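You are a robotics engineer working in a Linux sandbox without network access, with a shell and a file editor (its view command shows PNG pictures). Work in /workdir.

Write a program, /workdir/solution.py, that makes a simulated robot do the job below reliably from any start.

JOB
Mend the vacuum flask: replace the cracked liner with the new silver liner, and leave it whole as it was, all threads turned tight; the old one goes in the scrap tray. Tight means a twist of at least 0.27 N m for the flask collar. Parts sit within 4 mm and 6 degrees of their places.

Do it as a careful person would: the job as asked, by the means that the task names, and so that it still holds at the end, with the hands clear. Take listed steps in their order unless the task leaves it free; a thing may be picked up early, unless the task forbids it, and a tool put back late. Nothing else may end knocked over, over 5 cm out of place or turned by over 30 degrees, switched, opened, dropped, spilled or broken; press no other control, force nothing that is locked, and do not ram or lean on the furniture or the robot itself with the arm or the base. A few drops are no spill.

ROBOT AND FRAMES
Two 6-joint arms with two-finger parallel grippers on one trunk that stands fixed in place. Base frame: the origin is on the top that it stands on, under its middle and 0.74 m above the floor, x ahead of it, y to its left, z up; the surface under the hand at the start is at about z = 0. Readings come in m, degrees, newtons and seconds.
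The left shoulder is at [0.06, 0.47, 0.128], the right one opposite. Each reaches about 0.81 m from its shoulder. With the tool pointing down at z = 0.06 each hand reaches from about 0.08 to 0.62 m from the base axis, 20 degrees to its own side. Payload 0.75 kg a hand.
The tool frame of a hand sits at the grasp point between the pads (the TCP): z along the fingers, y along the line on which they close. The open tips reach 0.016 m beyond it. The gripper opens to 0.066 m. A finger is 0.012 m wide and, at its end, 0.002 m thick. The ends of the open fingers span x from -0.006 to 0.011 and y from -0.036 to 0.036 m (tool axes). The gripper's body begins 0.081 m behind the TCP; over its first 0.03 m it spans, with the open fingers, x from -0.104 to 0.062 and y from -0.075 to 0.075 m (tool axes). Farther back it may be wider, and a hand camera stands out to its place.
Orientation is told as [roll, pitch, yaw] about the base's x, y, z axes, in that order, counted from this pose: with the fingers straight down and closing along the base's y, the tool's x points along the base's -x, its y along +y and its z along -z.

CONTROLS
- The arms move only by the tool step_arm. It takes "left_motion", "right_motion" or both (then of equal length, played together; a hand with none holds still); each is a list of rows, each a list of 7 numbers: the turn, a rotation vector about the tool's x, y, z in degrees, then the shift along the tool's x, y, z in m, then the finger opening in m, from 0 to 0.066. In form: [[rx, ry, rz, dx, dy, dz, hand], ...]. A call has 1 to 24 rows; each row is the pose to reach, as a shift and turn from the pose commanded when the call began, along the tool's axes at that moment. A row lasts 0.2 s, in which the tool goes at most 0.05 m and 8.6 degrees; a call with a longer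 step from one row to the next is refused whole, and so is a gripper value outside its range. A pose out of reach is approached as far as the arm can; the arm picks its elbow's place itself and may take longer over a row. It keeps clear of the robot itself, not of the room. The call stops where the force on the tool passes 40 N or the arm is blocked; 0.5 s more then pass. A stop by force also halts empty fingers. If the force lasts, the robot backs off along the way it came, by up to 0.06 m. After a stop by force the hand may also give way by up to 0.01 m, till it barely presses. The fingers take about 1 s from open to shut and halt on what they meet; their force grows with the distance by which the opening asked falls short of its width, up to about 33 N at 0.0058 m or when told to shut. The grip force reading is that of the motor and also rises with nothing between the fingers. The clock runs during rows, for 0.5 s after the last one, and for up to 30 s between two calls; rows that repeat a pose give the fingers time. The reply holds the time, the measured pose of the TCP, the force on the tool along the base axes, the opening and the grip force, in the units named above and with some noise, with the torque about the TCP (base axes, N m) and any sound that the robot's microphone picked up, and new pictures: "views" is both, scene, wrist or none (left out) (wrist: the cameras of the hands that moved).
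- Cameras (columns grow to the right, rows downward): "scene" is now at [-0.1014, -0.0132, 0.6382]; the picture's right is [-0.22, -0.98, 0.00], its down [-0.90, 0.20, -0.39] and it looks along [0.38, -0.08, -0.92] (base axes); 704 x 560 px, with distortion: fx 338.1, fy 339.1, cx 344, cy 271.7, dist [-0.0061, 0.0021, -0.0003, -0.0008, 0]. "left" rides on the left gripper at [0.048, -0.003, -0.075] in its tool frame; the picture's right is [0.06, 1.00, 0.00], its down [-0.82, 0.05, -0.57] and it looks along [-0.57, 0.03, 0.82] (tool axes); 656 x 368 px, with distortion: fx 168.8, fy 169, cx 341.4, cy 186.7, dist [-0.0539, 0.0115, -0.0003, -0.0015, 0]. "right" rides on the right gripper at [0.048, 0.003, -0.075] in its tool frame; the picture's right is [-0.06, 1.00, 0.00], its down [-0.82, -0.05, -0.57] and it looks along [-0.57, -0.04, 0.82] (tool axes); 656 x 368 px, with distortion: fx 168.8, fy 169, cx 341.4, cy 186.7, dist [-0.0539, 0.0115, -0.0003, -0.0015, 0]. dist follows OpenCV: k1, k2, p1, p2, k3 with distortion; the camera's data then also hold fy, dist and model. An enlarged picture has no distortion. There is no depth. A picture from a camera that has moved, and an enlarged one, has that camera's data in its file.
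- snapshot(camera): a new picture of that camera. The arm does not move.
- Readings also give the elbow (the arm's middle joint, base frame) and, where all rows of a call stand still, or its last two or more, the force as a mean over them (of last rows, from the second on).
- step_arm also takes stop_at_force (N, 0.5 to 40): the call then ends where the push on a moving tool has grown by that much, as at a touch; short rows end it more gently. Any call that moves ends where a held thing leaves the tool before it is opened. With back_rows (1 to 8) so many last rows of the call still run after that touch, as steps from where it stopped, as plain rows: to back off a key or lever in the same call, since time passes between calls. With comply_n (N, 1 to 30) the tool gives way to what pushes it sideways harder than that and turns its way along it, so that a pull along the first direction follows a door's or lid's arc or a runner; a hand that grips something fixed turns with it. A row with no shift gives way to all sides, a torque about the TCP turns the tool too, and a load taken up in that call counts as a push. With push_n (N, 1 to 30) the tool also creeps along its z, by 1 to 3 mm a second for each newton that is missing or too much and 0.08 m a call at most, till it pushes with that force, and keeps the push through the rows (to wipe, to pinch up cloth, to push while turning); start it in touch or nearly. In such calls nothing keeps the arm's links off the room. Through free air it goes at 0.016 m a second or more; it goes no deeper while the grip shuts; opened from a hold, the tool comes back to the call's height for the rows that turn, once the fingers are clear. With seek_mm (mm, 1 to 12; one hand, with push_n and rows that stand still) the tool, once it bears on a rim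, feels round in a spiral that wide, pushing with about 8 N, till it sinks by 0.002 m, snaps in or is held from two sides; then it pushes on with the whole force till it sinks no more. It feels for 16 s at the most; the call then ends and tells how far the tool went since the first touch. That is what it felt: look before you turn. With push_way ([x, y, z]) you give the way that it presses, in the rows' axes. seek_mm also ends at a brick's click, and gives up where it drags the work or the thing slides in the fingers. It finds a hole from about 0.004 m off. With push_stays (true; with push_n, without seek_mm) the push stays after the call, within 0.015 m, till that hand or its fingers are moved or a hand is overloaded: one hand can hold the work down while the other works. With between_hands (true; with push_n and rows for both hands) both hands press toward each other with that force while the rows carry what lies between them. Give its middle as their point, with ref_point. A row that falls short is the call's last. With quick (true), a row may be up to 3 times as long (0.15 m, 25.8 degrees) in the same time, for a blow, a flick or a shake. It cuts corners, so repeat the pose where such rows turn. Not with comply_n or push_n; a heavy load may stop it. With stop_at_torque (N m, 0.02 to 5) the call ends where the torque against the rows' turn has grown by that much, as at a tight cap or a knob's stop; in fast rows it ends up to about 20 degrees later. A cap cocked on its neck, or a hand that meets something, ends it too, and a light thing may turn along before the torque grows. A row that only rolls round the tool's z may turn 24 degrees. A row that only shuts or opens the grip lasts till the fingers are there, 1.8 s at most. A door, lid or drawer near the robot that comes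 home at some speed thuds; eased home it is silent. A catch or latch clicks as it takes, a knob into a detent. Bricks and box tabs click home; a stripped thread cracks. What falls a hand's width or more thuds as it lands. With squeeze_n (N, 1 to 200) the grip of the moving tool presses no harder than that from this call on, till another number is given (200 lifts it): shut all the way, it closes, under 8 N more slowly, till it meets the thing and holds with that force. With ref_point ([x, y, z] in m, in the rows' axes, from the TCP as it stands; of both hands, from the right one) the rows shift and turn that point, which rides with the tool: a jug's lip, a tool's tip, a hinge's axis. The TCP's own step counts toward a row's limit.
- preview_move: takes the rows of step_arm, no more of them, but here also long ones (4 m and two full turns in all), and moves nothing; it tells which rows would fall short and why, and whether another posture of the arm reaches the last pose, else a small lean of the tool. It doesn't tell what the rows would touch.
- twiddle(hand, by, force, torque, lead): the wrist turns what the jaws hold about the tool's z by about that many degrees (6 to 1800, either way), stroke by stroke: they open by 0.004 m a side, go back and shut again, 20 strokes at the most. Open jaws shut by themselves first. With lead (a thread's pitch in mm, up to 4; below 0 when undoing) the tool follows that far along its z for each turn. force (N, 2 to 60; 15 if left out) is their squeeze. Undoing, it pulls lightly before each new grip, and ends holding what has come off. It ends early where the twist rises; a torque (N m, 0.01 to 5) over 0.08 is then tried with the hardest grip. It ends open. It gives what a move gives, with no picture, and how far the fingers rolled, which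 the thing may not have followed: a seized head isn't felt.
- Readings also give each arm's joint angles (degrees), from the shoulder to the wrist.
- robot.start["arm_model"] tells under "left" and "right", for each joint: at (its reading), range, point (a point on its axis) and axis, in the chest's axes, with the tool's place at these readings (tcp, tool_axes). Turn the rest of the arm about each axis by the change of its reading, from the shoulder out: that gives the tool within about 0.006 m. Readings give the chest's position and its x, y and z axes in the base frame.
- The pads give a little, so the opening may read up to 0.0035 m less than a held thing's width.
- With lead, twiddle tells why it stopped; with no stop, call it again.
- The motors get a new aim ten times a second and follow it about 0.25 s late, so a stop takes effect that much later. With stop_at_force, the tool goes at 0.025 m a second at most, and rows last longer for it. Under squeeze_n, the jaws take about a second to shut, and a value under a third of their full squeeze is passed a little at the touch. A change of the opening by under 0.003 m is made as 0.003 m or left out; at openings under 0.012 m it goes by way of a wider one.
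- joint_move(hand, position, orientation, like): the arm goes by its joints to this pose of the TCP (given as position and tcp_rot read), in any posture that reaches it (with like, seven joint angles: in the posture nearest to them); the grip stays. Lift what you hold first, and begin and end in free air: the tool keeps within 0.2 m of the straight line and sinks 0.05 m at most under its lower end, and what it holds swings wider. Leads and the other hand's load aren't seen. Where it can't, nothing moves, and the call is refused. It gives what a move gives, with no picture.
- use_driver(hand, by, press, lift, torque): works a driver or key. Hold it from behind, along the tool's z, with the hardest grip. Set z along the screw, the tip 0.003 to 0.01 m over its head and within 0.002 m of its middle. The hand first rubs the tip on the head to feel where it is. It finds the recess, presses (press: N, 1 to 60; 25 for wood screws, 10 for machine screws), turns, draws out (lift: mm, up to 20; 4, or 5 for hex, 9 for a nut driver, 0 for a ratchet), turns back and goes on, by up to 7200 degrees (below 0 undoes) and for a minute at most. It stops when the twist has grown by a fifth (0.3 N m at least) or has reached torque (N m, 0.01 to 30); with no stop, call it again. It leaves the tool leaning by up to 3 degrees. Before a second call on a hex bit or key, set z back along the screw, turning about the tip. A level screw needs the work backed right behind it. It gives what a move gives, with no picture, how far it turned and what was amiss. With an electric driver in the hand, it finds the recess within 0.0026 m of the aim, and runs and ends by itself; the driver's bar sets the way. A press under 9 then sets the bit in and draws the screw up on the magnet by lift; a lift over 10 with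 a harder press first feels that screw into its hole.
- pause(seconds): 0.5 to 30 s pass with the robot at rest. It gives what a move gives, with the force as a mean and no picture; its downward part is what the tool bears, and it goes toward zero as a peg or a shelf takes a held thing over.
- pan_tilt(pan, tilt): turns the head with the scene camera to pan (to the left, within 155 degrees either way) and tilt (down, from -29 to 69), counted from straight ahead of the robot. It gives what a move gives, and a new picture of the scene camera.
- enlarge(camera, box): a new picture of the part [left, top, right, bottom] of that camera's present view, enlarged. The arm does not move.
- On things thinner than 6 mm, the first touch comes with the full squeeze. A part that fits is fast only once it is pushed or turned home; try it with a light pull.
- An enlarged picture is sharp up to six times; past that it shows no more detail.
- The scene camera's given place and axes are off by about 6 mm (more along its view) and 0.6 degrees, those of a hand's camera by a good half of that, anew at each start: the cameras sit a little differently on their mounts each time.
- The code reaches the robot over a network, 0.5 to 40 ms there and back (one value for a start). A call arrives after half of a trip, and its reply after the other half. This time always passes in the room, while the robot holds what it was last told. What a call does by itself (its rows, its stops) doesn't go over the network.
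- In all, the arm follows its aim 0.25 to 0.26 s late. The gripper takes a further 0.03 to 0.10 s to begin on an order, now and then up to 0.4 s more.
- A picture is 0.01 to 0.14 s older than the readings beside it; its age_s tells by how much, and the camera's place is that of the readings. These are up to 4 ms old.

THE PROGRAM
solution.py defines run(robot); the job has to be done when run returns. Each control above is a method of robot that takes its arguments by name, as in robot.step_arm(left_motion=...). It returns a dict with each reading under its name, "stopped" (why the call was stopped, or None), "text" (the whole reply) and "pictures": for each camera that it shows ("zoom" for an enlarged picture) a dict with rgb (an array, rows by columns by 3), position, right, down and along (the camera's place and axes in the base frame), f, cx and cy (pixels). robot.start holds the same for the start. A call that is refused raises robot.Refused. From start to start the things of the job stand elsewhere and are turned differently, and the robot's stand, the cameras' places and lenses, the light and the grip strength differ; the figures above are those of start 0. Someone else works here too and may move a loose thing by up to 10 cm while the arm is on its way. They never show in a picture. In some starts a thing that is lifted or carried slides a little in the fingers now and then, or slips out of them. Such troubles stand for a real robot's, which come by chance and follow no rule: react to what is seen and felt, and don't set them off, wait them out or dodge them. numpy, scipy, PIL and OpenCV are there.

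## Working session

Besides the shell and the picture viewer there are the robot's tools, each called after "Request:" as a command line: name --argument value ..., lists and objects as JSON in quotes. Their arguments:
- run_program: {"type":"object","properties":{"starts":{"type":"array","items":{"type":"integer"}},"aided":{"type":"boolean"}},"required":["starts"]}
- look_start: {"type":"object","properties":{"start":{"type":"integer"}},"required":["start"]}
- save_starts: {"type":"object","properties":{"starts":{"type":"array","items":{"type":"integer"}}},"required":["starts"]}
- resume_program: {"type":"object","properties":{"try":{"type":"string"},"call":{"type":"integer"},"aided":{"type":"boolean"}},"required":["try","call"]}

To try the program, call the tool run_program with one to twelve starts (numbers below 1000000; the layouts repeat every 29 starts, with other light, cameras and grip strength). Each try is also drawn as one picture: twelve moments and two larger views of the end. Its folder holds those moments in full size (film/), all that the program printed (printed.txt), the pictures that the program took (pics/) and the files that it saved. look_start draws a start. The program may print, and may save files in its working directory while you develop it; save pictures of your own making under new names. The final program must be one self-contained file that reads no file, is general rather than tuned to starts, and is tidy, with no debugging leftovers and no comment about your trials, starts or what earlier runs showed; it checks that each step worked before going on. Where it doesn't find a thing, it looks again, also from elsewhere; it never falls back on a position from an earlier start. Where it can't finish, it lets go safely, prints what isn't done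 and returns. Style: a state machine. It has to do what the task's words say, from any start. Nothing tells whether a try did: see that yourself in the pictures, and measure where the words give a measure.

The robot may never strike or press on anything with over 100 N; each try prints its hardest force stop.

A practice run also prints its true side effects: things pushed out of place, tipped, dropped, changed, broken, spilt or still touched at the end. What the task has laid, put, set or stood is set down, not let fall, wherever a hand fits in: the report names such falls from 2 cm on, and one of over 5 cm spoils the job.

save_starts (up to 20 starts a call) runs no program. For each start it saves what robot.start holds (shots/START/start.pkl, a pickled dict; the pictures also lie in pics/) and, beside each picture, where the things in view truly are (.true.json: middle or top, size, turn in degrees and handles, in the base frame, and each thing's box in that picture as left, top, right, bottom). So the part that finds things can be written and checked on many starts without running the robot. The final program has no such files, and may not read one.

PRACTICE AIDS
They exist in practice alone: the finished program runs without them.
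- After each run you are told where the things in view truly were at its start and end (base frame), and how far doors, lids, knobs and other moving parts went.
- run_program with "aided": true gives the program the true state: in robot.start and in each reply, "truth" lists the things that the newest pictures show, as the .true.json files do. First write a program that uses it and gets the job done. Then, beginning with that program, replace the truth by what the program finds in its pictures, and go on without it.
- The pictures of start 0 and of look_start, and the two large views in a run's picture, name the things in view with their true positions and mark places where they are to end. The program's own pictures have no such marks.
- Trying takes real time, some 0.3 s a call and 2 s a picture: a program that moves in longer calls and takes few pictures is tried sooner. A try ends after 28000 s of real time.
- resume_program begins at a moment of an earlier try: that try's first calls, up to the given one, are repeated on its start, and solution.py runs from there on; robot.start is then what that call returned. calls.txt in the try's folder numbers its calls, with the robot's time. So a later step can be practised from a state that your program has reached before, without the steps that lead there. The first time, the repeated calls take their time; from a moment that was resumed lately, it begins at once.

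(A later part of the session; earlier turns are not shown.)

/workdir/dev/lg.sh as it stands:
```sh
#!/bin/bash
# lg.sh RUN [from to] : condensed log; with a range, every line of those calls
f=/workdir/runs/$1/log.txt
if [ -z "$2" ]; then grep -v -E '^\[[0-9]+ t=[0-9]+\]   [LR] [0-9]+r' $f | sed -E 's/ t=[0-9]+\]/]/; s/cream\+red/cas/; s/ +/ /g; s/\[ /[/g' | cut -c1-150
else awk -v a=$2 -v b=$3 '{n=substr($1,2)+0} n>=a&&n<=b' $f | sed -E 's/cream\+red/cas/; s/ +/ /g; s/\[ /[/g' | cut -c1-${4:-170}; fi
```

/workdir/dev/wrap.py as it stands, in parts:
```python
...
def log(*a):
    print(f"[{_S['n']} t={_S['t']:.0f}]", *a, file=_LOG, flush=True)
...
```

Request:
run_program --starts '[46,48,58,59,60,61,62,63,64,65,66,67]' --aided true

```text
start 46: the program ran to its end; ended at 5273 s after 3235 calls; force stops 0; side effects: vf cork on the floor; picture: runs/054_start46/film.png
truly, at the start (base frame, m): flask casing middle [0.14, -0.051, 0.068], turned -65.0 degrees; new silver liner middle [0.254, -0.174, 0.088], turned -88.0 degrees; flask collar middle [0.129, -0.028, 0.157], turned -65.0 degrees; flask cup middle [0.129, -0.028, 0.194], turned -65.0 degrees; scrap top [0.145, 0.212, 0.004], turned -94.0 degrees; leaflet middle [0.428, -0.068, 0.133], turned -93.0 degrees; scrap tray middle [0.145, 0.212, 0.02], turned -94.0 degrees; liner holder middle [0.152, -0.3, 0.02], turned -90.0 degrees
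truly, at the end (base frame, m): flask casing middle [0.082, -0.107, 0.068], turned 48.0 degrees; new silver liner middle [0.065, -0.127, 0.1], turned -93.0 degrees; flask collar middle [0.065, -0.126, 0.157], turned 150.0 degrees; flask cup middle [0.323, -0.378, 0.024], turned -24.0 degrees; cracked liner middle [0.123, 0.213, 0.092], turned 73.0 degrees; scrap top [0.145, 0.212, 0.004], turned -94.0 degrees; liner holder middle [0.152, -0.3, 0.02], turned -90.0 degrees; scrap tray middle [0.145, 0.212, 0.02], turned -94.0 degrees
Could not take the topmost part off: SIM the held thing left the tool.
Could not put the next part in: SIM the held thing left the tool.
Could not find everything on the bench: the cork is nowhere to be seen.
Could not find everything on the bench: the cork is nowhere to be seen.
Could not find everything on the bench: the cork is nowhere to be seen.
Could not find everything on the bench: the cork is nowhere to be seen.
Could not find everything on the bench: the cork is nowhere to be seen.
Could not find everything on the bench: the cork is nowhere to be seen.
Could not find everything on the bench: the cork is nowhere to be seen.
Could not find everything on the bench: the cork is nowhere to be seen.
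Could not find everything on the bench: the cork is nowhere to be seen.
Could not find everything on the bench: the cork is nowhere to be seen.
Could not find everything on the bench: the cork is nowhere to be seen.
Could not find everything on the bench: the cork is nowhere to be seen.
Could not find everything on the bench: the cork is nowhere to be seen.
Could not find everything on the bench: the cork is nowhere to be seen.
Could not find everything on the bench: the cork is nowhere to be seen.
Could not find everything on the bench: the cork is nowhere to be seen.
Could not find everything on the bench: the cork is nowhere to be seen.
Could not find everything on the bench: the cork is nowhere to be seen.
Could not find everything on the bench: the cork is nowhere to be seen.
Could not find everything on the bench: the cork is nowhere to be seen.
Could not find everything on the bench: the cork is nowhere to be seen.
Could not find everything on the bench: the cork is nowhere to be seen.
Not done: the cork is not in the flask; the cup is not in the flask.

start 48: the program ran to its end; ended at 3293 s after 1947 calls; force stops 0; side effects: none; picture: runs/054_start48/film.png
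truly, at the start (base frame, m): flask casing middle [0.17, -0.032, 0.068], turned -84.0 degrees; new silver liner middle [0.038, -0.212, 0.088], turned -56.0 degrees; flask collar middle [0.168, -0.007, 0.157], turned -84.0 degrees; flask cup middle [0.168, -0.007, 0.194], turned -84.0 degrees; scrap top [0.044, 0.192, 0.004], turned -116.0 degrees; leaflet middle [0.41, -0.172, 0.133], turned -105.0 degrees; liner holder middle [0.152, -0.3, 0.02], turned -90.0 degrees; scrap tray middle [0.044, 0.192, 0.02], turned -116.0 degrees
truly, at the end (base frame, m): flask casing middle [0.185, -0.119, 0.068], turned 53.0 degrees; new silver liner middle [0.038, -0.212, 0.088], turned -56.0 degrees; rubber seal middle [0.169, -0.138, 0.184], turned 51.0 degrees; cork middle [0.461, -0.518, 0.018], turned -18.0 degrees; flask collar middle [-0.039, -0.12, 0.034], turned 59.0 degrees; flask cup middle [0.344, -0.519, 0.024], turned -29.0 degrees; cracked liner middle [0.169, -0.138, 0.1], turned 52.0 degrees; scrap top [0.044, 0.192, 0.004], turned -116.0 degrees; liner holder middle [0.152, -0.3, 0.02], turned -90.0 degrees; leaflet middle [0.41, -0.172, 0.133], turned -105.0 degrees
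Could not take the topmost part off: SIM the held thing left the tool.
Could not take the topmost part off: the seal has left the fingers.
Could not make the topmost part fast: the seal is not where it should be.
Could not make the topmost part fast: the seal is not where it should be.
Could not find everything on the bench: the flask is nowhere to be seen.
Could not make the topmost part fast: the seal is not where it should be.
Could not find everything on the bench: the flask is nowhere to be seen.
Could not find everything on the bench: the flask is nowhere to be seen.
Could not make the topmost part fast: the seal is not where it should be.
Could not make the topmost part fast: the seal is not where it should be.
Could not make the topmost part fast: the seal is not where it should be.
Could not make the topmost part fast: the seal is not where it should be.
Could not make the topmost part fast: the seal is not where it should be.
Could not make the topmost part fast: the seal is not where it should be.
Could not find everything on the bench: the flask is nowhere to be seen.
Could not make the topmost part fast: the seal is not where it should be.
Could not make the topmost part fast: the seal is not where it should be.
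Could not make the topmost part fast: the seal is not where it should be.
Could not make the topmost part fast: the seal is not where it should be.
Could not make the topmost part fast: the seal is not where it should be.
Could not make the topmost part fast: the seal is not where it should be.
Could not make the topmost part fast: the seal is not where it should be.
Could not make the topmost part fast: the seal is not where it should be.
Could not make the topmost part fast: the seal is not where it should be.
Not done: the new liner is not in the flask; the collar is not in the flask; the cork is not in the flask; the cup is not in the flask; the cracked liner is not in the scrap tray; the seal is not fast.

start 58: the program ran to its end; ended at 1381 s after 869 calls; force stops 0; side effects: none; picture: runs/054_start58/film.png
truly, at the start (base frame, m): flask casing middle [0.126, -0.126, 0.068], turned -105.0 degrees; new silver liner middle [0.0, -0.33, 0.088], turned 3.0 degrees; flask collar middle [0.133, -0.102, 0.157], turned -105.0 degrees; flask cup middle [0.133, -0.102, 0.194], turned -105.0 degrees; scrap top [0.128, 0.231, 0.004], turned -60.0 degrees; leaflet middle [0.348, -0.162, 0.133], turned -99.0 degrees; liner holder middle [0.102, -0.3, 0.02], turned -90.0 degrees; scrap tray middle [0.128, 0.231, 0.02], turned -60.0 degrees
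truly, at the end (base frame, m): flask casing middle [0.16, -0.086, 0.068], turned 77.0 degrees; flask collar middle [0.155, -0.111, 0.157], turned -91.0 degrees; flask cup middle [0.155, -0.111, 0.194], turned -68.0 degrees; cracked liner middle [0.11, 0.23, 0.092], turned 106.0 degrees; leaflet middle [0.348, -0.162, 0.133], turned -99.0 degrees; liner holder middle [0.102, -0.3, 0.02], turned -90.0 degrees; scrap tray middle [0.128, 0.231, 0.02], turned -60.0 degrees
Could not take the topmost part off: the seal has left the fingers.
Could not put the cracked liner in the scrap tray: SIM the held thing left the tool.
The flask is mended, and the cracked liner is in the scrap tray.

start 59: the program ran to its end; ended at 1624 s after 1073 calls; force stops 0; side effects: none; picture: runs/054_start59/film.png
truly, at the start (base frame, m): flask casing middle [0.212, -0.095, 0.068], turned -6.0 degrees; new silver liner middle [0.192, -0.197, 0.088], turned 172.0 degrees; flask collar middle [0.187, -0.092, 0.157], turned -6.0 degrees; flask cup middle [0.187, -0.092, 0.194], turned -6.0 degrees; scrap top [0.098, 0.218, 0.004], turned -84.0 degrees; liner holder middle [0.202, -0.3, 0.02], turned -90.0 degrees; leaflet middle [0.463, -0.01, 0.133], turned -76.0 degrees
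truly, at the end (base frame, m): flask casing middle [0.155, -0.11, 0.068], turned 51.0 degrees; flask collar middle [0.139, -0.13, 0.157], turned -73.0 degrees; flask cup middle [0.139, -0.13, 0.194], turned 52.0 degrees; cracked liner middle [0.074, 0.213, 0.092], turned 46.0 degrees; liner holder middle [0.202, -0.3, 0.02], turned -90.0 degrees; scrap tray middle [0.098, 0.218, 0.02], turned -84.0 degrees
Could not bring the flask to the work place: SIM the held thing left the tool.
Could not take the topmost part off: SIM the held thing left the tool.
Could not take the topmost part off: SIM the held thing left the tool.
Could not take the topmost part off: SIM the held thing left the tool.
Could not take the topmost part off: the fingers have hold of the liner's neck.
Could not put the cracked liner in the scrap tray: SIM the held thing left the tool.
The flask is mended, and the cracked liner is in the scrap tray.

start 60: the program ran to its end; ended at 2651 s after 1762 calls; force stops 0; side effects: none; picture: runs/054_start60/film.png
truly, at the start (base frame, m): flask casing middle [0.253, 0.017, 0.068], turned -43.0 degrees; new silver liner middle [0.065, -0.222, 0.032], turned 178.0 degrees; flask collar middle [0.234, 0.034, 0.157], turned -43.0 degrees; flask cup middle [0.234, 0.034, 0.194], turned -43.0 degrees; scrap top [0.056, 0.189, 0.004], turned -82.0 degrees; leaflet middle [0.47, 0.081, 0.133], turned -96.0 degrees; scrap tray middle [0.056, 0.189, 0.02], turned -82.0 degrees; liner holder middle [0.202, -0.25, 0.02], turned -90.0 degrees
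truly, at the end (base frame, m): flask casing middle [0.103, -0.133, 0.068], turned 67.0 degrees; new silver liner middle [0.344, -0.205, 0.088], turned -16.0 degrees; rubber seal middle [0.093, -0.155, 0.16], turned 66.0 degrees; cork middle [0.422, -0.325, 0.018], turned -27.0 degrees; flask collar middle [0.389, -0.438, 0.034], turned 143.0 degrees; flask cup middle [0.321, -0.366, 0.024], turned -10.0 degrees; cracked liner middle [0.093, -0.156, 0.1], turned 67.0 degrees; scrap top [0.056, 0.189, 0.004], turned -82.0 degrees; liner holder middle [0.202, -0.25, 0.02], turned -90.0 degrees
Could not bring the flask to the work place: SIM the held thing left the tool.
Could not take the topmost part off: SIM the held thing left the tool.
Could not take the topmost part off: the right arm was stopped in row 13 (right hand): the held thing left the tool; the commanded pose is now the measured one.
Could not find everything on the bench: the flask is nowhere to be seen.
Could not find everything on the bench: the flask is nowhere to be seen.
Could not find everything on the bench: the flask is nowhere to be seen.
Could not find everything on the bench: the flask is nowhere to be seen.
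Could not find everything on the bench: the flask is nowhere to be seen.
Could not find everything on the bench: the flask is nowhere to be seen.
Could not find everything on the bench: the flask is nowhere to be seen.
Could not find everything on the bench: the flask is nowhere to be seen.
Could not find everything on the bench: the flask is nowhere to be seen.
Could not find everything on the bench: the flask is nowhere to be seen.
Could not find everything on the bench: the flask is nowhere to be seen.
Could not find everything on the bench: the flask is nowhere to be seen.
Could not find everything on the bench: the flask is nowhere to be seen.
Could not find everything on the bench: the flask is nowhere to be seen.
Could not find everything on the bench: the flask is nowhere to be seen.
Could not find everything on the bench: the flask is nowhere to be seen.
Could not find everything on the bench: the flask is nowhere to be seen.
Could not find everything on the bench: the flask is nowhere to be seen.
Could not find everything on the bench: the flask is nowhere to be seen.
Could not find everything on the bench: the flask is nowhere to be seen.
Could not find everything on the bench: the flask is nowhere to be seen.
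Not done: the new liner is not in the flask; the cork is not in the flask; the cup is not in the flask; the cracked liner is not in the scrap tray.

start 61: the program ran to its end; ended at 2028 s after 1323 calls; force stops 0; side effects: none; picture: runs/054_start61/film.png
truly, at the start (base frame, m): flask casing middle [0.093, -0.133, 0.068], turned -143.0 degrees; new silver liner middle [0.14, 0.019, 0.088], turned -12.0 degrees; flask collar middle [0.113, -0.118, 0.157], turned -143.0 degrees; flask cup middle [0.113, -0.118, 0.194], turned -143.0 degrees; scrap top [0.199, 0.226, 0.004], turned -62.0 degrees; liner holder middle [0.152, -0.3, 0.02], turned -90.0 degrees; leaflet middle [0.451, -0.048, 0.133], turned -88.0 degrees; scrap tray middle [0.199, 0.226, 0.02], turned -62.0 degrees
truly, at the end (base frame, m): flask casing middle [0.11, -0.11, 0.068], turned 46.0 degrees; new silver liner middle [0.093, -0.127, 0.1], turned -20.0 degrees; cork middle [0.192, -0.254, 0.022], turned 81.0 degrees; flask collar middle [0.092, -0.128, 0.157], turned 90.0 degrees; flask cup middle [-0.043, -0.199, 0.024], turned 51.0 degrees; cracked liner middle [0.22, 0.231, 0.092], turned 87.0 degrees; scrap top [0.199, 0.226, 0.004], turned -62.0 degrees; liner holder middle [0.152, -0.3, 0.02], turned -90.0 degrees; scrap tray middle [0.199, 0.226, 0.02], turned -62.0 degrees
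Could not take the topmost part off: SIM the held thing left the tool.
Could not put the next part in: SIM the held thing left the tool.
Could not put the next part in: SIM the held thing left the tool.
Could not stand a loose part where it is handy: neither arm can get at the cork.
Could not stand a loose part where it is handy: neither arm can get at the cork.
Could not stand a loose part where it is handy: neither arm can get at the cork.
Could not stand a loose part where it is handy: neither arm can get at the cork.
Could not stand a loose part where it is handy: neither arm can get at the cork.
Could not stand a loose part where it is handy: neither arm can get at the cork.
Could not stand a loose part where it is handy: neither arm can get at the cork.
Could not stand a loose part where it is handy: neither arm can get at the cork.
Could not stand a loose part where it is handy: neither arm can get at the cork.
Could not stand a loose part where it is handy: neither arm can get at the cork.
Could not stand a loose part where it is handy: neither arm can get at the cork.
Could not stand a loose part where it is handy: neither arm can get at the cork.
Could not stand a loose part where it is handy: neither arm can get at the cork.
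Could not stand a loose part where it is handy: neither arm can get at the cork.
Could not stand a loose part where it is handy: neither arm can get at the cork.
Could not stand a loose part where it is handy: neither arm can get at the cork.
Could not stand a loose part where it is handy: neither arm can get at the cork.
Could not stand a loose part where it is handy: neither arm can get at the cork.
Could not stand a loose part where it is handy: neither arm can get at the cork.
Could not stand a loose part where it is handy: neither arm can get at the cork.
Could not stand a loose part where it is handy: neither arm can get at the cork.
Not done: the cork is not in the flask; the cup is not in the flask.

start 62: the program ran to its end; ended at 1536 s after 980 calls; force stops 0; side effects: none; picture: runs/054_start62/film.png
truly, at the start (base frame, m): flask casing middle [0.229, -0.088, 0.068], turned -58.0 degrees; new silver liner middle [0.328, -0.229, 0.088], turned -3.0 degrees; flask collar middle [0.215, -0.067, 0.157], turned -58.0 degrees; flask cup middle [0.215, -0.067, 0.194], turned -58.0 degrees; scrap top [0.187, 0.226, 0.004], turned -58.0 degrees; liner holder middle [0.202, -0.3, 0.02], turned -90.0 degrees; leaflet middle [0.498, -0.021, 0.133], turned -85.0 degrees; scrap tray middle [0.187, 0.226, 0.02], turned -58.0 degrees
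truly, at the end (base frame, m): flask casing middle [0.169, -0.111, 0.068], turned 53.0 degrees; new silver liner middle [0.153, -0.131, 0.1], turned 14.0 degrees; flask collar middle [0.154, -0.131, 0.157], turned -136.0 degrees; flask cup middle [0.154, -0.131, 0.194], turned 74.0 degrees; cracked liner middle [0.21, 0.219, 0.092], turned 81.0 degrees; scrap top [0.187, 0.226, 0.004], turned -58.0 degrees; liner holder middle [0.202, -0.3, 0.02], turned -90.0 degrees; scrap tray middle [0.187, 0.226, 0.02], turned -58.0 degrees
Could not put the next part in: SIM the held thing left the tool.
Could not put the next part in: SIM the held thing left the tool.
Could not put the next part in: SIM the held thing left the tool.
Could not stand a loose part where it is handy: the cork is not where it should be.
Could not put the next part in: SIM the held thing left the tool.
The flask is mended, and the cracked liner is in the scrap tray.

start 63: the program ran to its end; ended at 1355 s after 870 calls; force stops 0; side effects: none; picture: runs/054_start63/film.png
truly, at the start (base frame, m): flask casing middle [0.233, -0.012, 0.068], turned -133.0 degrees; new silver liner middle [0.089, -0.197, 0.088], turned 85.0 degrees; flask collar middle [0.25, 0.006, 0.157], turned -133.0 degrees; flask cup middle [0.25, 0.006, 0.194], turned -133.0 degrees; scrap top [0.086, 0.206, 0.004], turned -100.0 degrees; leaflet middle [0.466, 0.017, 0.133], turned -85.0 degrees; liner holder middle [0.202, -0.25, 0.02], turned -90.0 degrees; scrap tray middle [0.086, 0.206, 0.02], turned -100.0 degrees
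truly, at the end (base frame, m): flask casing middle [0.102, -0.118, 0.068], turned 54.0 degrees; flask collar middle [0.087, -0.139, 0.157], turned -98.0 degrees; flask cup middle [0.087, -0.139, 0.194], turned 98.0 degrees; cracked liner middle [0.08, 0.219, 0.092], turned 56.0 degrees; liner holder middle [0.202, -0.25, 0.02], turned -90.0 degrees; scrap tray middle [0.086, 0.206, 0.02], turned -100.0 degrees
Could not put the next part in: the seal is not where it should be.
The flask is mended, and the cracked liner is in the scrap tray.

start 64: the program ran to its end; ended at 1858 s after 742 calls; force stops 0; side effects: none; picture: runs/054_start64/film.png
truly, at the start (base frame, m): flask casing middle [0.211, -0.104, 0.068], turned -108.0 degrees; new silver liner middle [0.199, -0.387, 0.088], turned 11.0 degrees; flask collar middle [0.219, -0.08, 0.157], turned -108.0 degrees; flask cup middle [0.219, -0.08, 0.194], turned -108.0 degrees; scrap top [0.151, 0.214, 0.004], turned -61.0 degrees; leaflet middle [0.419, -0.177, 0.133], turned -85.0 degrees; liner holder middle [0.152, -0.3, 0.02], turned -90.0 degrees; scrap tray middle [0.151, 0.214, 0.02], turned -61.0 degrees
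truly, at the end (base frame, m): flask casing middle [0.208, -0.095, 0.068], turned 82.0 degrees; new silver liner middle [0.199, -0.387, 0.088], turned 11.0 degrees; cork middle [0.279, -0.253, 0.018], turned 75.0 degrees; flask collar middle [0.204, -0.12, 0.164], turned -139.0 degrees; flask cup middle [0.019, -0.198, 0.024], turned 91.0 degrees; cracked liner middle [0.203, -0.121, 0.1], turned 77.0 degrees; scrap top [0.151, 0.214, 0.004], turned -61.0 degrees; scrap tray middle [0.151, 0.214, 0.02], turned -61.0 degrees; liner holder middle [0.152, -0.3, 0.02], turned -90.0 degrees; leaflet middle [0.433, -0.172, 0.133], turned -89.0 degrees
Could not bring the flask to the work place: SIM the held thing left the tool.
Could not take the topmost part off: SIM the held thing left the tool.
Could not take the topmost part off: the right arm was stopped in row 17 (right hand): the held thing left the tool; the commanded pose is now the measured one.
Could not take the topmost part off: the collar is not where it should be.
Could not take the flask's handle: step_arm was refused: row 2 steps farther than a row can; nothing moved.
Could not find everything on the bench: the left arm is held up.
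Could not find everything on the bench: the left arm is held up.
Could not find everything on the bench: the left arm is held up.
Could not find everything on the bench: the left arm is held up.
Could not take the flask's handle: the left arm is held up.
Could not find everything on the bench: the left arm is held up.
Could not find everything on the bench: the left arm is held up.
Could not find everything on the bench: the left arm is held up.
Could not take the flask's handle: step_arm was refused: row 1 steps farther than a row can; nothing moved.
Could not free the hands: step_arm was refused: row 15 steps farther than a row can; nothing moved.
Could not free the hands: step_arm was refused: row 15 steps farther than a row can; nothing moved.
Could not free the hands: step_arm was refused: row 15 steps farther than a row can; nothing moved.
Could not free the hands: step_arm was refused: row 15 steps farther than a row can; nothing moved.
Could not free the hands: step_arm was refused: row 15 steps farther than a row can; nothing moved.
Could not free the hands: step_arm was refused: row 15 steps farther than a row can; nothing moved.
Could not free the hands: step_arm was refused: row 15 steps farther than a row can; nothing moved.
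Could not free the hands: step_arm was refused: row 15 steps farther than a row can; nothing moved.
Could not free the hands: step_arm was refused: row 15 steps farther than a row can; nothing moved.
Could not free the hands: step_arm was refused: row 15 steps farther than a row can; nothing moved.
Not done: the new liner is not in the flask; the cork is not in the flask; the cup is not in the flask; the cracked liner is not in the scrap tray.

start 65: the program ran to its end; ended at 1593 s after 1013 calls; force stops 0; side effects: none; picture: runs/054_start65/film.png
truly, at the start (base frame, m): flask casing middle [0.142, -0.03, 0.068], turned -110.0 degrees; new silver liner middle [0.059, -0.165, 0.088], turned -15.0 degrees; flask collar middle [0.151, -0.006, 0.157], turned -110.0 degrees; flask cup middle [0.151, -0.006, 0.194], turned -110.0 degrees; scrap top [0.173, 0.236, 0.004], turned -73.0 degrees; leaflet middle [0.435, 0.022, 0.133], turned -91.0 degrees; scrap tray middle [0.173, 0.236, 0.02], turned -73.0 degrees; liner holder middle [0.152, -0.3, 0.02], turned -90.0 degrees
truly, at the end (base frame, m): flask casing middle [0.195, -0.104, 0.068], turned 61.0 degrees; flask collar middle [0.182, -0.126, 0.157], turned 30.0 degrees; flask cup middle [0.182, -0.126, 0.194], turned 91.0 degrees; cracked liner middle [0.197, 0.251, 0.092], turned 71.0 degrees; scrap top [0.173, 0.236, 0.004], turned -73.0 degrees; liner holder middle [0.152, -0.3, 0.02], turned -90.0 degrees; scrap tray middle [0.173, 0.236, 0.02], turned -73.0 degrees
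Could not take the topmost part off: SIM the held thing left the tool.
Could not take the topmost part off: the right arm was stopped in row 17 (right hand): the held thing left the tool; the commanded pose is now the measured one.
Could not take the topmost part off: the seal has left the fingers.
Could not put the cracked liner in the scrap tray: the cracked liner does not come down on its place.
Could not put the next part in: SIM the held thing left the tool.
The flask is mended, and the cracked liner is in the scrap tray.

start 66: the program ran to its end; ended at 1483 s after 929 calls; force stops 0; side effects: none; picture: runs/054_start66/film.png
truly, at the start (base frame, m): flask casing middle [0.221, -0.061, 0.068], turned -58.0 degrees; new silver liner middle [0.335, -0.252, 0.088], turned 162.0 degrees; flask collar middle [0.208, -0.04, 0.157], turned -58.0 degrees; flask cup middle [0.208, -0.04, 0.194], turned -58.0 degrees; scrap top [0.08, 0.207, 0.004], turned -96.0 degrees; leaflet middle [0.442, 0.06, 0.133], turned -93.0 degrees; liner holder middle [0.202, -0.25, 0.02], turned -90.0 degrees; scrap tray middle [0.08, 0.207, 0.02], turned -96.0 degrees
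truly, at the end (base frame, m): flask casing middle [0.099, -0.115, 0.068], turned 51.0 degrees; new silver liner middle [0.084, -0.133, 0.1], turned -158.0 degrees; flask collar middle [0.083, -0.134, 0.157], turned -139.0 degrees; flask cup middle [0.083, -0.134, 0.194], turned -155.0 degrees; cracked liner middle [0.093, 0.2, 0.092], turned 59.0 degrees; liner holder middle [0.202, -0.25, 0.02], turned -90.0 degrees; scrap tray middle [0.08, 0.207, 0.02], turned -96.0 degrees
Could not take the topmost part off: SIM the held thing left the tool.
Could not put the cracked liner in the scrap tray: SIM the held thing left the tool.
Could not put the next part in: SIM the held thing left the tool.
Could not put the next part in: SIM the held thing left the tool.
The flask is mended, and the cracked liner is in the scrap tray.

start 67: the program ran to its end; ended at 1431 s after 930 calls; force stops 0; side effects: none; picture: runs/054_start67/film.png
truly, at the start (base frame, m): flask casing middle [0.196, -0.123, 0.068], turned -92.0 degrees; new silver liner middle [0.027, -0.218, 0.088], turned 73.0 degrees; flask collar middle [0.197, -0.098, 0.157], turned -92.0 degrees; flask cup middle [0.197, -0.098, 0.194], turned -92.0 degrees; scrap top [0.033, 0.193, 0.004], turned -92.0 degrees; leaflet middle [0.402, -0.03, 0.133], turned -79.0 degrees; liner holder middle [0.152, -0.3, 0.02], turned -90.0 degrees
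truly, at the end (base frame, m): flask casing middle [0.167, -0.088, 0.068], turned 52.0 degrees; flask collar middle [0.151, -0.108, 0.157], turned 8.0 degrees; flask cup middle [0.151, -0.108, 0.194], turned 46.0 degrees; cracked liner middle [0.057, 0.191, 0.092], turned 48.0 degrees; scrap top [0.033, 0.193, 0.004], turned -92.0 degrees; liner holder middle [0.152, -0.3, 0.02], turned -90.0 degrees
Could not take the topmost part off: SIM the held thing left the tool.
Could not put the next part in: the seal does not go in.
The flask is mended, and the cracked liner is in the scrap tray.
```

```bash
cd /workdir; cat >> dev/wrap.py <<'EOF'
_print, _said = print, set()
def print(*a, **k):
    if "file" in k: return _print(*a, **k)
    s = " ".join(map(str, a)).split(": ", 1)[-1].replace("; the commanded pose is now the measured one", "")[:110]
    if s not in _said and "SIM" not in s: _print(s)
    _said.add(s)
EOF
for s in 60 64 65; do grep -B3 "held thing left the tool;" runs/054_start$s/log.txt | grep -v TROUBLE | cut -c1-150 | sed -E 's/ +/ /g'; done; echo; grep -n "SIMULATED\|TROUBLE" runs/054_start64/log.txt | cut -c1-100 | head -9
```

```text
[358 t=581] fit#68 cream top=[ 79. -145.9 269.3] d=[10.7 -2. 3.1] ax=[-2. 0.9] sup=0.70 sc=0.59
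[358 t=581] > check_hold collar touch@[12.6 -1.1 6.6] tilt [-2.7 -0.1]
[359 t=586] R 17r p=[ 325.1 -356. 300.2] q=[ 23.1 -12.6 89.9 0.2 101.7 -76.2] F=[5.8, 2.5, 4.4] Mz=-0.01 gap=46.2/33 
[360 t=590] R 17r p=[ 358.8 -475.3 142.5] q=[ -1.6 -9.4 117.2 0.9 71.2 -77.4] F=[1.2, 0.0, 0.9] Mz=0.0 gap=0.0/22 stopped in row 13 (right han
[273 t=460] > slide n=5 within=0.8 off [0.4 0. 0.3] sag [0.07, -1.31, -0.26] play [0.12, 1.08, 0.45, 0.13, 0.24, 0.06]
[274 t=461] R 1r p=[ 159.9 -110.2 197.2] q=[74.1 1.9 93.6 0.7 83. 9.6] F=[-1.7, -5.1, -0.7] Mz=-0.01 gap=48.2/32 {'squeeze_n': 200} 
[274 t=461] > grip_collar height 8.0
[275 t=466] R 21r p=[ 155.1 -110.8 198. ] q=[ 74.5 1.8 93.6 1.3 83.5 -108.6] F=[-0.4, -0.5, -1.0] Mz=0.02 gap=0.0/24 stopped in row 17 
[229 t=388] > slide n=1 within=0.8 off [ 0.8 -0.1 -0. ] sag [-0.0, -1.39, -0.1] play [0.14, 1.26, 0.45, 0.07, 0.3, 0.27]
[230 t=389] R 1r p=[ 210.4 -118.5 195.1] q=[68.8 4.3 91.1 -3.8 84.2 5.7] F=[-1.0, -6.5, 0.5] Mz=0.04 gap=47.9/32 {'squeeze_n': 200} 
[230 t=389] > grip_collar height 7.9
[231 t=394] R 22r p=[ 219.3 -122. 202.5] q=[ 68. 3.5 90.8 -5. 84.1 -113.9] F=[1.7, 0.7, -0.8] Mz=0.06 gap=0.0/25 stopped in row 17 (r
--
[322 t=536] R 4r p=[ 199. -124.7 199. ] q=[ 69.9 2.2 93.1 -3.4 84.1 146. ] F=[0.4, 1.5, -4.0] Mz=0.01 gap=49.7/4 
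[323 t=537] R 4r p=[ 198.6 -124.4 205. ] q=[ 70. 2. 92.1 -3.4 85. 146. ] F=[1.1, -0.1, -5.3] Mz=0.01 gap=49.7/4 
[324 t=538] R 4r p=[ 199.1 -124.8 208.9] q=[ 69.9 2. 91.4 -3.5 85.9 146.4] F=[-2.4, -4.2, -1.2] Mz=0.0 gap=49.7/4 
[325 t=540] R 4r p=[ 198.5 -124.4 211.6] q=[ 70.1 2.1 90.7 -3.6 86.6 146.4] F=[0.8, 1.5, 1.2] Mz=-0.04 gap=35.6/0 stopped in row 4 (right han

68:[48 t=78] !! SIMULATED SLIP flask [220.9 -82.4 228.1]
71:[50 t=81] !! TROUBLE SIM the held thing left the tool
313:[234 t=392] !! SIMULATED SLIP collar [ 167.2 -120.4  229.6]
316:[236 t=395] !! TROUBLE SIM the held thing left the tool
370:[275 t=466] !! TROUBLE the right arm was stopped in row 17 (right hand): the held thing left the
395:[293 t=492] !! TROUBLE the collar is not where it should be
439:[322 t=552] !! TROUBLE step_arm was refused: row 2 steps farther than a row can; nothing moved
500:[380 t=725] !! TROUBLE the left arm is held up
527:[404 t=789] !! TROUBLE the left arm is held up
```

```bash
cd /workdir; dev/lg.sh 054_start64 234 322 150 | grep -vE "find_part|slide n=" | awk 'NR<8 || /==|fit#|>|!!/ || (NR>28 && NR<48) || NR>85'; grep "^32[0-4]" runs/054_start64/calls.txt | cut -c1-200
```

```text
[234 t=392] R 2r p=[161. -112.9 228.5] q=[73.8 1.5 88.1 0.8 89.3 69. ] F=[0.2, -0.9, -4.7] Mz=0.01 gap=48.4/32 
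[234 t=392] !! SIMULATED SLIP collar [167.2 -120.4 229.6]
[235 t=393] R 1r p=[160.8 -112.8 229.9] q=[73.8 1.5 87.9 0.9 89.5 69. ] F=[-0.7, 0.6, -4.2] Mz=-0.04 gap=53.5/0 
[236 t=395] R 1r p=[160.7 -112.8 230.5] q=[73.8 1.4 87.9 0.9 89.5 69. ] F=[-0.4, 0.9, -3.3] Mz=-0.02 gap=0.0/20 
[236 t=395] !! TROUBLE SIM the held thing left the tool
[236 t=395] == RECOVER inside=['cracked liner', 'seal']
[237 t=396] R 4r p=[160.9 -112.5 230.8] q=[73.8 1.4 87.9 0.9 89.4 69. ] F=[0.5, 2.9, 1.3] Mz=-0.03 gap=0.0/20 
[241 t=402] == SURVEY inside=['cracked liner', 'seal', 'collar']
[244 t=406] fit#42 None top=[204.7 -384.3 178.6] d=[-1.9 1.1 2.6] ax=[-0.3 -0.5] sup=0.83 sc=0.78
[245 t=406] fit#43 cork top=[288.3 -251.7 34.5] d=[9. 7.3 -1.5] ax=[0.1 -0.5] sup=0.97 sc=0.92
[246 t=406] fit#44 red top=[25.1 -194. 47.4] d=[4.6 4.2 1.1] ax=[-0.2 -0.4] sup=0.89 sc=0.87
[246 t=406] == INSPECT inside=['cracked liner', 'seal', 'collar']
[249 t=416] fit#45 cream top=[164.3 -120.5 197.5] d=[-2.1 -1. 7.5] ax=[-0.1 -0.2] sup=0.82 sc=0.75
[249 t=416] fit#46 cream top=[164.3 -120.5 197.5] d=[-2.1 -1. -9.4] ax=[-0.1 -0.1] sup=0.82 sc=0.74
[249 t=416] fit#47 cream top=[164.3 -120.5 197.6] d=[-2.1 -1. -26.4] ax=[-0.1 -0.1] sup=0.82 sc=0.64
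[249 t=416] == SURVEY inside=['cracked liner', 'seal', 'collar']
[253 t=425] fit#48 None top=[204.7 -384.3 178.6] d=[-1.8 1. 2.6] ax=[-0.3 -0.5] sup=0.83 sc=0.78
[253 t=425] == TAKE_OFF inside=['cracked liner', 'seal', 'collar']
[255 t=429] L 1r p=[182.2 -51.8 80.3] q=[59.1 30.1 101.9 90.1 54.9 -127.4] F=[-3.0, 2.2, 0.0] Mz=0.04 gap=9.0/32 {'squeeze_n': 200} 
[256 t=433] R 16r p=[273.2 -241.6 290.4] q=[46.6 -9.2 88.3 0.5 98.9 -79.4] F=[-3.4, -4.7, -2.9] Mz=-0.04 gap=65.8/0 
[257 t=437] R 15r p=[158.3 -112.4 235.5] q=[74.3 1.2 87.3 0.7 90. -153.7] F=[-1.8, -7.3, -2.9] Mz=0.02 gap=65.8/0 
[258 t=437] fit#49 cream top=[164.7 -121. 197.2] d=[-1.6 -1.5 7.2] ax=[-0. -0.1] sup=0.83 sc=0.74
[259 t=439] R 4r p=[157.1 -115.3 221.6] q=[74.3 0.4 90.9 0.7 86.9 -154.2] F=[2.4, 8.0, 3.2] Mz=-0.01 gap=65.8/0 
[260 t=439] fit#50 cream top=[164.9 -120.8 197. ] d=[-1.5 -1.2 7. ] ax=[-0.1 -0.2] sup=0.79 sc=0.72
[261 t=441] R 5r p=[156.6 -114.7 216. ] q=[74.4 0.6 91.6 0.8 86.1 -153.8] F=[0.9, 0.0, 3.1] Mz=0.02 gap=65.8/0 
[262 t=442] R 4r p=[157.5 -114.9 209.8] q=[74.2 0.7 92.8 0.8 84.9 -153.9] F=[-0.2, 1.8, 3.3] Mz=-0.01 gap=65.8/0 
[263 t=443] R 4r p=[157.3 -114.9 204.3] q=[74.3 0.8 93.7 0.8 83.9 -153.8] F=[1.9, 1.3, 3.3] Mz=0.02 gap=65.8/0 
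[264 t=445] R 4r p=[157.4 -114.1 197.7] q=[74.3 1. 94.7 0.8 82.7 -153.8] F=[0.8, 0.3, 4.3] Mz=-0.01 gap=65.8/0 
[264 t=445] > feel short 0.7 off [0.2 0.7 0.7]
[265 t=450] R 24r p=[157.6 -114.9 197.5] q=[74.3 0.9 94.8 0.6 82.8 9.7] F=[1.2, 1.5, 0.0] Mz=0.05 gap=65.8/0 
[266 t=451] L 1r p=[183.3 -52.8 81. ] q=[59.1 30.1 101.7 90.2 54.7 -127.5] F=[2.4, -3.7, -0.4] Mz=-0.21 gap=30.1/0 {'squeeze_n': 200} 
[267 t=452] L 1r p=[183.3 -52.7 81. ] q=[59.1 30.1 101.7 90.2 54.7 -127.5] F=[0.2, -2.3, 0.1] Mz=0.04 gap=9.0/32 {'squeeze_n': 200} 
[268 t=452] fit#51 cream top=[164.8 -119.6 196.9] d=[-1.5 -0. 6.9] ax=[-0.2 0.1] sup=0.77 sc=0.67
[269 t=454] R 4r p=[158.6 -112.1 197. ] q=[74.2 1.7 93.9 0.7 83.1 9.8] F=[-2.9, -6.5, -4.8] Mz=0.01 gap=65.8/0 
[270 t=456] R 4r p=[160.1 -109.5 197. ] q=[74.2 2.2 93.3 0.6 83.2 9.3] F=[-1.9, -8.2, -2.2] Mz=-0.05 gap=65.8/0 
[271 t=457] R 4r p=[159.8 -110.7 195.3] q=[74.2 1.9 94. 0.6 82.7 9.7] F=[3.0, 7.7, 1.7] Mz=0.03 gap=65.8/0 
[272 t=458] R 4r p=[159.1 -112.4 196.3] q=[74.1 1.9 93.9 0.7 83.4 9.2] F=[-1.8, -5.3, -2.2] Mz=-0.02 gap=65.8/0 
[274 t=461] > grip_collar height 8.0
[275 t=466] !! TROUBLE the right arm was stopped in row 17 (right hand): the held thing left the tool; the commanded pose is now the measured one
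[275 t=466] == RECOVER inside=['cracked liner', 'seal', 'collar']
[280 t=473] == SURVEY inside=['cracked liner', 'seal', 'collar']
[284 t=480] fit#52 None top=[204.7 -384.3 178.6] d=[-1.8 1.1 2.6] ax=[-0.3 -0.5] sup=0.84 sc=0.78
[285 t=480] fit#53 cork top=[288.3 -251.8 34.5] d=[9.1 7.2 -1.6] ax=[0.1 -0.5] sup=0.97 sc=0.92
[286 t=480] fit#54 red top=[25.2 -194.1 47.3] d=[4.6 4.2 1. ] ax=[-0.2 -0.4] sup=0.88 sc=0.87
[286 t=480] == TAKE_OFF inside=['cracked liner', 'seal', 'collar']
[291 t=490] fit#55 cream top=[195.4 -123.6 198.9] d=[30.5 -4. 8.9] ax=[-1.9 1.3] sup=0.76 sc=0.61
[293 t=492] fit#56 cream top=[187.7 -124.6 191.3] d=[22.8 -5. 1.4] ax=[-0.1 -0.8] sup=0.20 sc=0.12
[293 t=492] !! TROUBLE the collar is not where it should be
[293 t=492] == RECOVER inside=['cracked liner', 'seal', 'collar']
[304 t=513] == SURVEY inside=['cracked liner', 'seal', 'collar']
[305 t=516] R 13r p=[285.5 -415.6 337.3] q=[12.1 -21. 90. 1.8 109.9 9.6] F=[6.9, 2.3, 5.2] Mz=-0.04 gap=65.6/0 
[307 t=517] fit#57 cas+orange+cream top=[158.2 -98.1 195.8] d=[-6.6 21.5 5.8] ax=[-0.1 0. ] sup=0.11 sc=0.07
[308 t=517] fit#58 cas+orange+cream top=[212.2 -118. 200.9] d=[-5.8 0. 10.9] ax=[0.9 -1. ] sup=0.65 sc=0.63
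[308 t=517] handle 85 q=0.91
[308 t=517] > find_flask True [217.2 -118.7 -0. ] 85.0
[309 t=517] fit#59 None top=[204.7 -384.3 178.6] d=[-1.9 1.1 2.6] ax=[-0.3 -0.5] sup=0.83 sc=0.78
[310 t=517] fit#60 cork top=[288.3 -251.7 34.5] d=[9. 7.3 -1.5] ax=[0.1 -0.5] sup=0.97 sc=0.92
[311 t=517] fit#61 red top=[25.1 -194. 47.5] d=[4.6 4.2 1.1] ax=[-0.2 -0.4] sup=0.88 sc=0.88
[311 t=517] == INSPECT inside=['cracked liner', 'seal', 'collar']
[312 t=527] R 16r p=[209.5 -107.9 290.5] q=[67.6 6.8 69.5 -0.1 102.1 -40.6] F=[-3.6, -8.6, -5.1] Mz=-0.04 gap=65.6/0 
[313 t=527] fit#62 cream top=[205.7 -123.6 196.6] d=[-11.5 -4.9 6.6] ax=[-0.3 -0.1] sup=0.82 sc=0.72
[313 t=527] fit#63 cream top=[205.7 -123.6 196.7] d=[-11.5 -4.9 -10.3] ax=[-0.3 -0.1] sup=0.81 sc=0.69
[313 t=527] fit#64 cream top=[205.7 -123.7 196.8] d=[-11.5 -4.9 -27.2] ax=[-0.3 -0.1] sup=0.81 sc=0.59
[313 t=527] == SURVEY inside=['cracked liner', 'seal', 'collar']
[314 t=533] R 17r p=[285.2 -414.5 339.3] q=[12.7 -21.1 89.7 1.4 110. 9.9] F=[5.8, 2.0, 6.1] Mz=0.01 gap=65.6/0 
[316 t=534] fit#65 cas+orange+cream top=[212.1 -118. 201. ] d=[-5.1 0.8 11. ] ax=[0.9 -1. ] sup=0.64 sc=0.64
[316 t=534] handle 84 q=0.92
[316 t=534] > find_flask True [217.2 -118.7 -0. ] 84.0
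[317 t=534] fit#66 None top=[204.7 -384.3 178.6] d=[-1.9 1.1 2.6] ax=[-0.3 -0.5] sup=0.84 sc=0.78
[317 t=534] == STEADY inside=['cracked liner', 'seal', 'collar']
[318 t=541] L 24r p=[393.4 112.2 189.8] q=[47.3 -1.7 119.9 -32.2 1.5 13.6] F=[-0.5, -0.5, 2.1] Mz=0.07 gap=66.0/0 left hand out of reach, approached a
[319 t=542] L 17r p=[393.3 112. 189.3] q=[47.3 -1.6 119.9 -31.9 1.4 13.3] F=[-1.7, -0.9, 2.1] Mz=0.1 gap=66.0/0 left hand out of reach, approached as 
[320 t=543] L 16r p=[385. 115.8 229.8] q=[47.7 -6.7 120.3 -33.6 1.3 14.8] F=[5.6, -6.3, -0.3] Mz=0.06 gap=66.0/0 left hand out of reach, approached as
[321 t=548] L 18r p=[426.2 289.3 291.5] q=[42.9 -20.4 124.9 -78.3 36.6 65.8] F=[1.4, 0.5, -4.3] Mz=-0.16 gap=66.0/0 
[322 t=552] L 18r p=[377. 110.8 235. ] q=[48.6 -7.4 120.8 -74.7 0.2 55.5] F=[-5.1, 4.4, 0.3] Mz=0.2 gap=66.0/0 
[322 t=552] REFUSED step_arm step_arm was refused: row 2 steps farther than a row can; nothing moved
[322 t=552] !! TROUBLE step_arm was refused: row 2 steps farther than a row can; nothing moved
[322 t=552] == RECOVER inside=['cracked liner', 'seal', 'collar']
320 543.4 s step_arm
321 547.5 s step_arm
322 551.6 s step_arm
323 552.6 s step_arm
324 557.2 s step_arm
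```

```bash
cd /workdir; sed -n 1,75p src/40_linkage.py; grep -h "^\[31[89] \|^\[32[0-9] " runs/054_start64/log.txt | cut -c1-330 | sed -E 's/ +/ /g; s/F=.*gap/gap/' | head -8; grep -c "out of reach" runs/05[234]_start*/log.txt | grep -v ":0"
```

```text
# --------------------------------------------------------------------------------------
# The arms' linkage and what it can run into
# --------------------------------------------------------------------------------------

SHOULDER = np.array([0.06, 0.47, 0.128])
UPPER_ARM, FOREARM, HAND = 0.306, 0.300, 0.200
ELBOW_SET = 11.22
TIP = 0.016

# A posture is (waist, lift, bend, roll, pitch, spin); these limits lie a little inside the real ones.
LOWEST = np.array([-170.0, -88.0, 16.0, -170.0, -100.0, -170.0])
HIGHEST = np.array([170.0, 78.0, 162.0, 170.0, 122.0, 170.0])
EASY = np.array([0.0, 0.0, 90.0, 0.0, 45.0, 0.0])


class Linkage:
    """Forward and inverse kinematics of an arm whose joints truly stand at their readings plus offsets."""

    def __init__(self, side):
        self.mirror = -1.0 if side == "left" else 1.0
        self.shoulder = SHOULDER * [1, -self.mirror, 1]
        self.offsets = np.zeros(6)

    def posture_of(self, readings):
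        m = self.mirror
        return np.delete(readings, 2) * [m, 1, 1, m, 1, m] + [0, ELBOW_SET, -ELBOW_SET, 0, 0, 0]

    def chain(self, postures):
        """Elbow, wrist, grasp point and tool axes of one posture or of many."""
        waist, lift, bend, roll, pitch, spin = np.moveaxis(postures + self.offsets, -1, 0)
        forearm = about(2, waist) @ about(1, lift + bend)
        elbow = self.shoulder + UPPER_ARM * (about(2, waist) @ about(1, lift))[..., 2]
        wrist = elbow + FOREARM * forearm[..., 2]
        axes = forearm @ about(2, roll) @ about(1, pitch) @ about(2, spin)
        return elbow, wrist, wrist + HAND * axes[..., 2], axes

    def solve(self, position, axes, near=EASY, slack=0.0):
        """The postures nearest to near that give these tool poses; NaN where there is none."""
        way = position - HAND * axes[..., 2] - self.shoulder
        cosine = np.clip((np.sum(way ** 2, -1) - UPPER_ARM ** 2 - FOREARM ** 2) / (2 * UPPER_ARM * FOREARM), -1, 1)
        waist, bend = bearing(way), np.degrees(np.arccos(cosine))
        lift = np.degrees(np.arctan2(np.hypot(way[..., 0], way[..., 1]), way[..., 2])
                          - np.arctan2(FOREARM * np.sqrt(1 - cosine ** 2), UPPER_ARM + FOREARM * cosine))
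        wrist = about(1, -lift - bend) @ about(2, -waist) @ axes
        found = []
        for sign in (1, -1):
            pitch = sign * np.degrees(np.arccos(np.clip(wrist[..., 2, 2], -1, 1)))
            roll = np.where(np.abs(pitch) > 0.5, bearing(sign * wrist[..., 2]), near[..., 3] + self.offsets[3])
            spin = bearing((about(1, -pitch) @ about(2, -roll) @ wrist)[..., 0])
            found.append(np.stack([waist, lift, bend, roll, pitch, spin], -1) - self.offsets)
        found = wrap(np.array(found))
        allowed = np.all((found >= LOWEST - slack) & (found <= HIGHEST + slack), -1, keepdims=True)
        apart = np.where(allowed, np.linalg.norm((found - near) * [1, 1, 1, 1, 1, 0.5], axis=-1, keepdims=True), np.inf)
        return np.where(allowed.any(0), np.where(apart[1] < apart[0], found[1], found[0]), np.nan)

    def balls(self, postures, gap=OPEN, load=None):
        """Centres and radii of balls that fill the arm and what it holds (given in tool axes)."""
        postures = np.atleast_2d(postures)
        elbow, wrist, position, axes = self.chain(postures)
        finger = FINGER + [0, gap / 2, 0, 0]
        hand = np.concatenate([GRIPPER, finger, finger * [1, -1, 1, 1]] + ([] if load is None else [load]))
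        bar = UPPER_ARM * (about(2, postures[:, 0]) @ about(1, postures[:, 1] - ELBOW_SET))[..., 2]
        links = [self.shoulder + bar * share for share in (0.5, 0.65, 0.8, 0.96)]
        links += [elbow + (wrist - elbow) * share for share in np.linspace(0, 1, 7)]
        centres = np.concatenate([np.stack(links, 1), position[:, None] + hand[:, :3] @ axes.transpose(0, 2, 1)], 1)
        return centres, np.concatenate([LINK_RADII, hand[:, 3]])


LINK_RADII = np.array([16, 16, 16, 28, 38, 30, 24, 24, 32, 36, 36]) / 1000
# Balls as rows of x, y, z (tool axes) and radius; a finger's y counts from the face of its pad.
GRIPPER = np.array([(0, 0, -165, 38), (0, 0, -125, 38), (-45, 0, -115, 26), (-82, 0, -104, 24), (48, 0, -88, 22),
                    *[(x, y, -100, 21) for x in (-14, 14) for y in (-56, -28, 0, 28, 56)]]) / 1000
FINGER = np.array([(3, 2, 11, 5), (3, 4, -3, 8), (3, 7, -22, 12), (3, 10, -44, 16), (3, 12, -68, 20)]) / 1000
[318 t=541] L 24r p=[393.4 112.2 189.8] q=[ 47.3 -1.7 119.9 -32.2 1.5 13.6] gap=66.0/0 left hand out of reach, approached as far as the arm can: row 15 (row 15: the arm can't take that pose from this posture; short by 0.017 m and 4.0 degrees)
[319 t=542] L 17r p=[393.3 112. 189.3] q=[ 47.3 -1.6 119.9 -31.9 1.4 13.3] gap=66.0/0 left hand out of reach, approached as far as the arm can: row 1 (row 1: the arm can't take that pose from this posture; short by 0.007 m and 2.0 degrees)
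[320 t=543] L 16r p=[385. 115.8 229.8] q=[ 47.7 -6.7 120.3 -33.6 1.3 14.8] gap=66.0/0 left hand out of reach, approached as far as the arm can: row 4 (row 4: the arm can't take that pose from this posture; short by 0.015 m and 3.0 degrees)
[321 t=548] L 18r p=[426.2 289.3 291.5] q=[ 42.9 -20.4 124.9 -78.3 36.6 65.8] gap=66.0/0 
[322 t=552] L 18r p=[377. 110.8 235. ] q=[ 48.6 -7.4 120.8 -74.7 0.2 55.5] gap=66.0/0 
[322 t=552] REFUSED step_arm step_arm was refused: row 2 steps farther than a row can; nothing moved
[322 t=552] !! TROUBLE step_arm was refused: row 2 steps farther than a row can; nothing moved
[322 t=552] == RECOVER inside=['cracked liner', 'seal', 'collar']
runs/052_start31/log.txt:1
runs/052_start32/log.txt:1
runs/052_start40/log.txt:12
runs/054_start64/log.txt:21
```

```bash
cd /workdir; for s in 31 32 40; do grep -h -m2 "out of reach" runs/052_start$s/log.txt | cut -c1-330 | sed -E 's/ +/ /g; s/F=.*gap/gap/; s/hand out of reach, approached as far as the arm can//'; done; python3 - <<'EOF'
import glob,re
for f in sorted(glob.glob('/workdir/runs/053_start*/log.txt')):
    out=[]
    for side in 'LR':
        q=[list(map(float,m.split())) for m in re.findall(side+r' \d+r p=\[.*?\] q=\[(.*?)\]',open(f).read())]
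        out.append(f"{side}: minpitch {min(x[4] for x in q):.0f} near0 {sum(abs(x[4])<8 for x in q)}")
    print(f[-20:-8],*out)
EOF
```

```text
[57 t=113] R 5r p=[ 69.9 -140.5 23.9] q=[88.4 29.3 95.9 -0.3 89.7 -1.8] gap=65.9/0 right : row 2 (row 2: the arm would meet the robot's body; short by 0.003 m and 0.0 degrees)
[24 t=59] L 17r p=[ 53.9 -95.2 254.2] q=[103.4 31.8 48.3 -39.1 84.1 68.9] gap=66.0/0 left : row 17 (row 17: the arm would meet the robot's body; short by 0.004 m and 0.0 degrees)
[361 t=606] !! TROUBLE the handle is out of reach
[377 t=627] !! TROUBLE the handle is out of reach
/053_start29 L: minpitch 34 near0 0 R: minpitch 46 near0 0
/053_start30 L: minpitch 23 near0 0 R: minpitch 46 near0 0
/053_start34 L: minpitch 28 near0 0 R: minpitch 36 near0 0
/053_start37 L: minpitch 24 near0 0 R: minpitch 50 near0 0
/053_start38 L: minpitch 26 near0 0 R: minpitch 33 near0 0
/053_start39 L: minpitch 26 near0 0 R: minpitch 22 near0 0
/053_start40 L: minpitch 23 near0 0 R: minpitch 44 near0 0
/053_start41 L: minpitch 30 near0 0 R: minpitch 29 near0 0
/053_start42 L: minpitch 45 near0 0 R: minpitch 24 near0 0
/053_start43 L: minpitch 20 near0 0 R: minpitch 16 near0 0
/053_start44 L: minpitch 32 near0 0 R: minpitch 22 near0 0
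/053_start45 L: minpitch 20 near0 0 R: minpitch 46 near0 0
```

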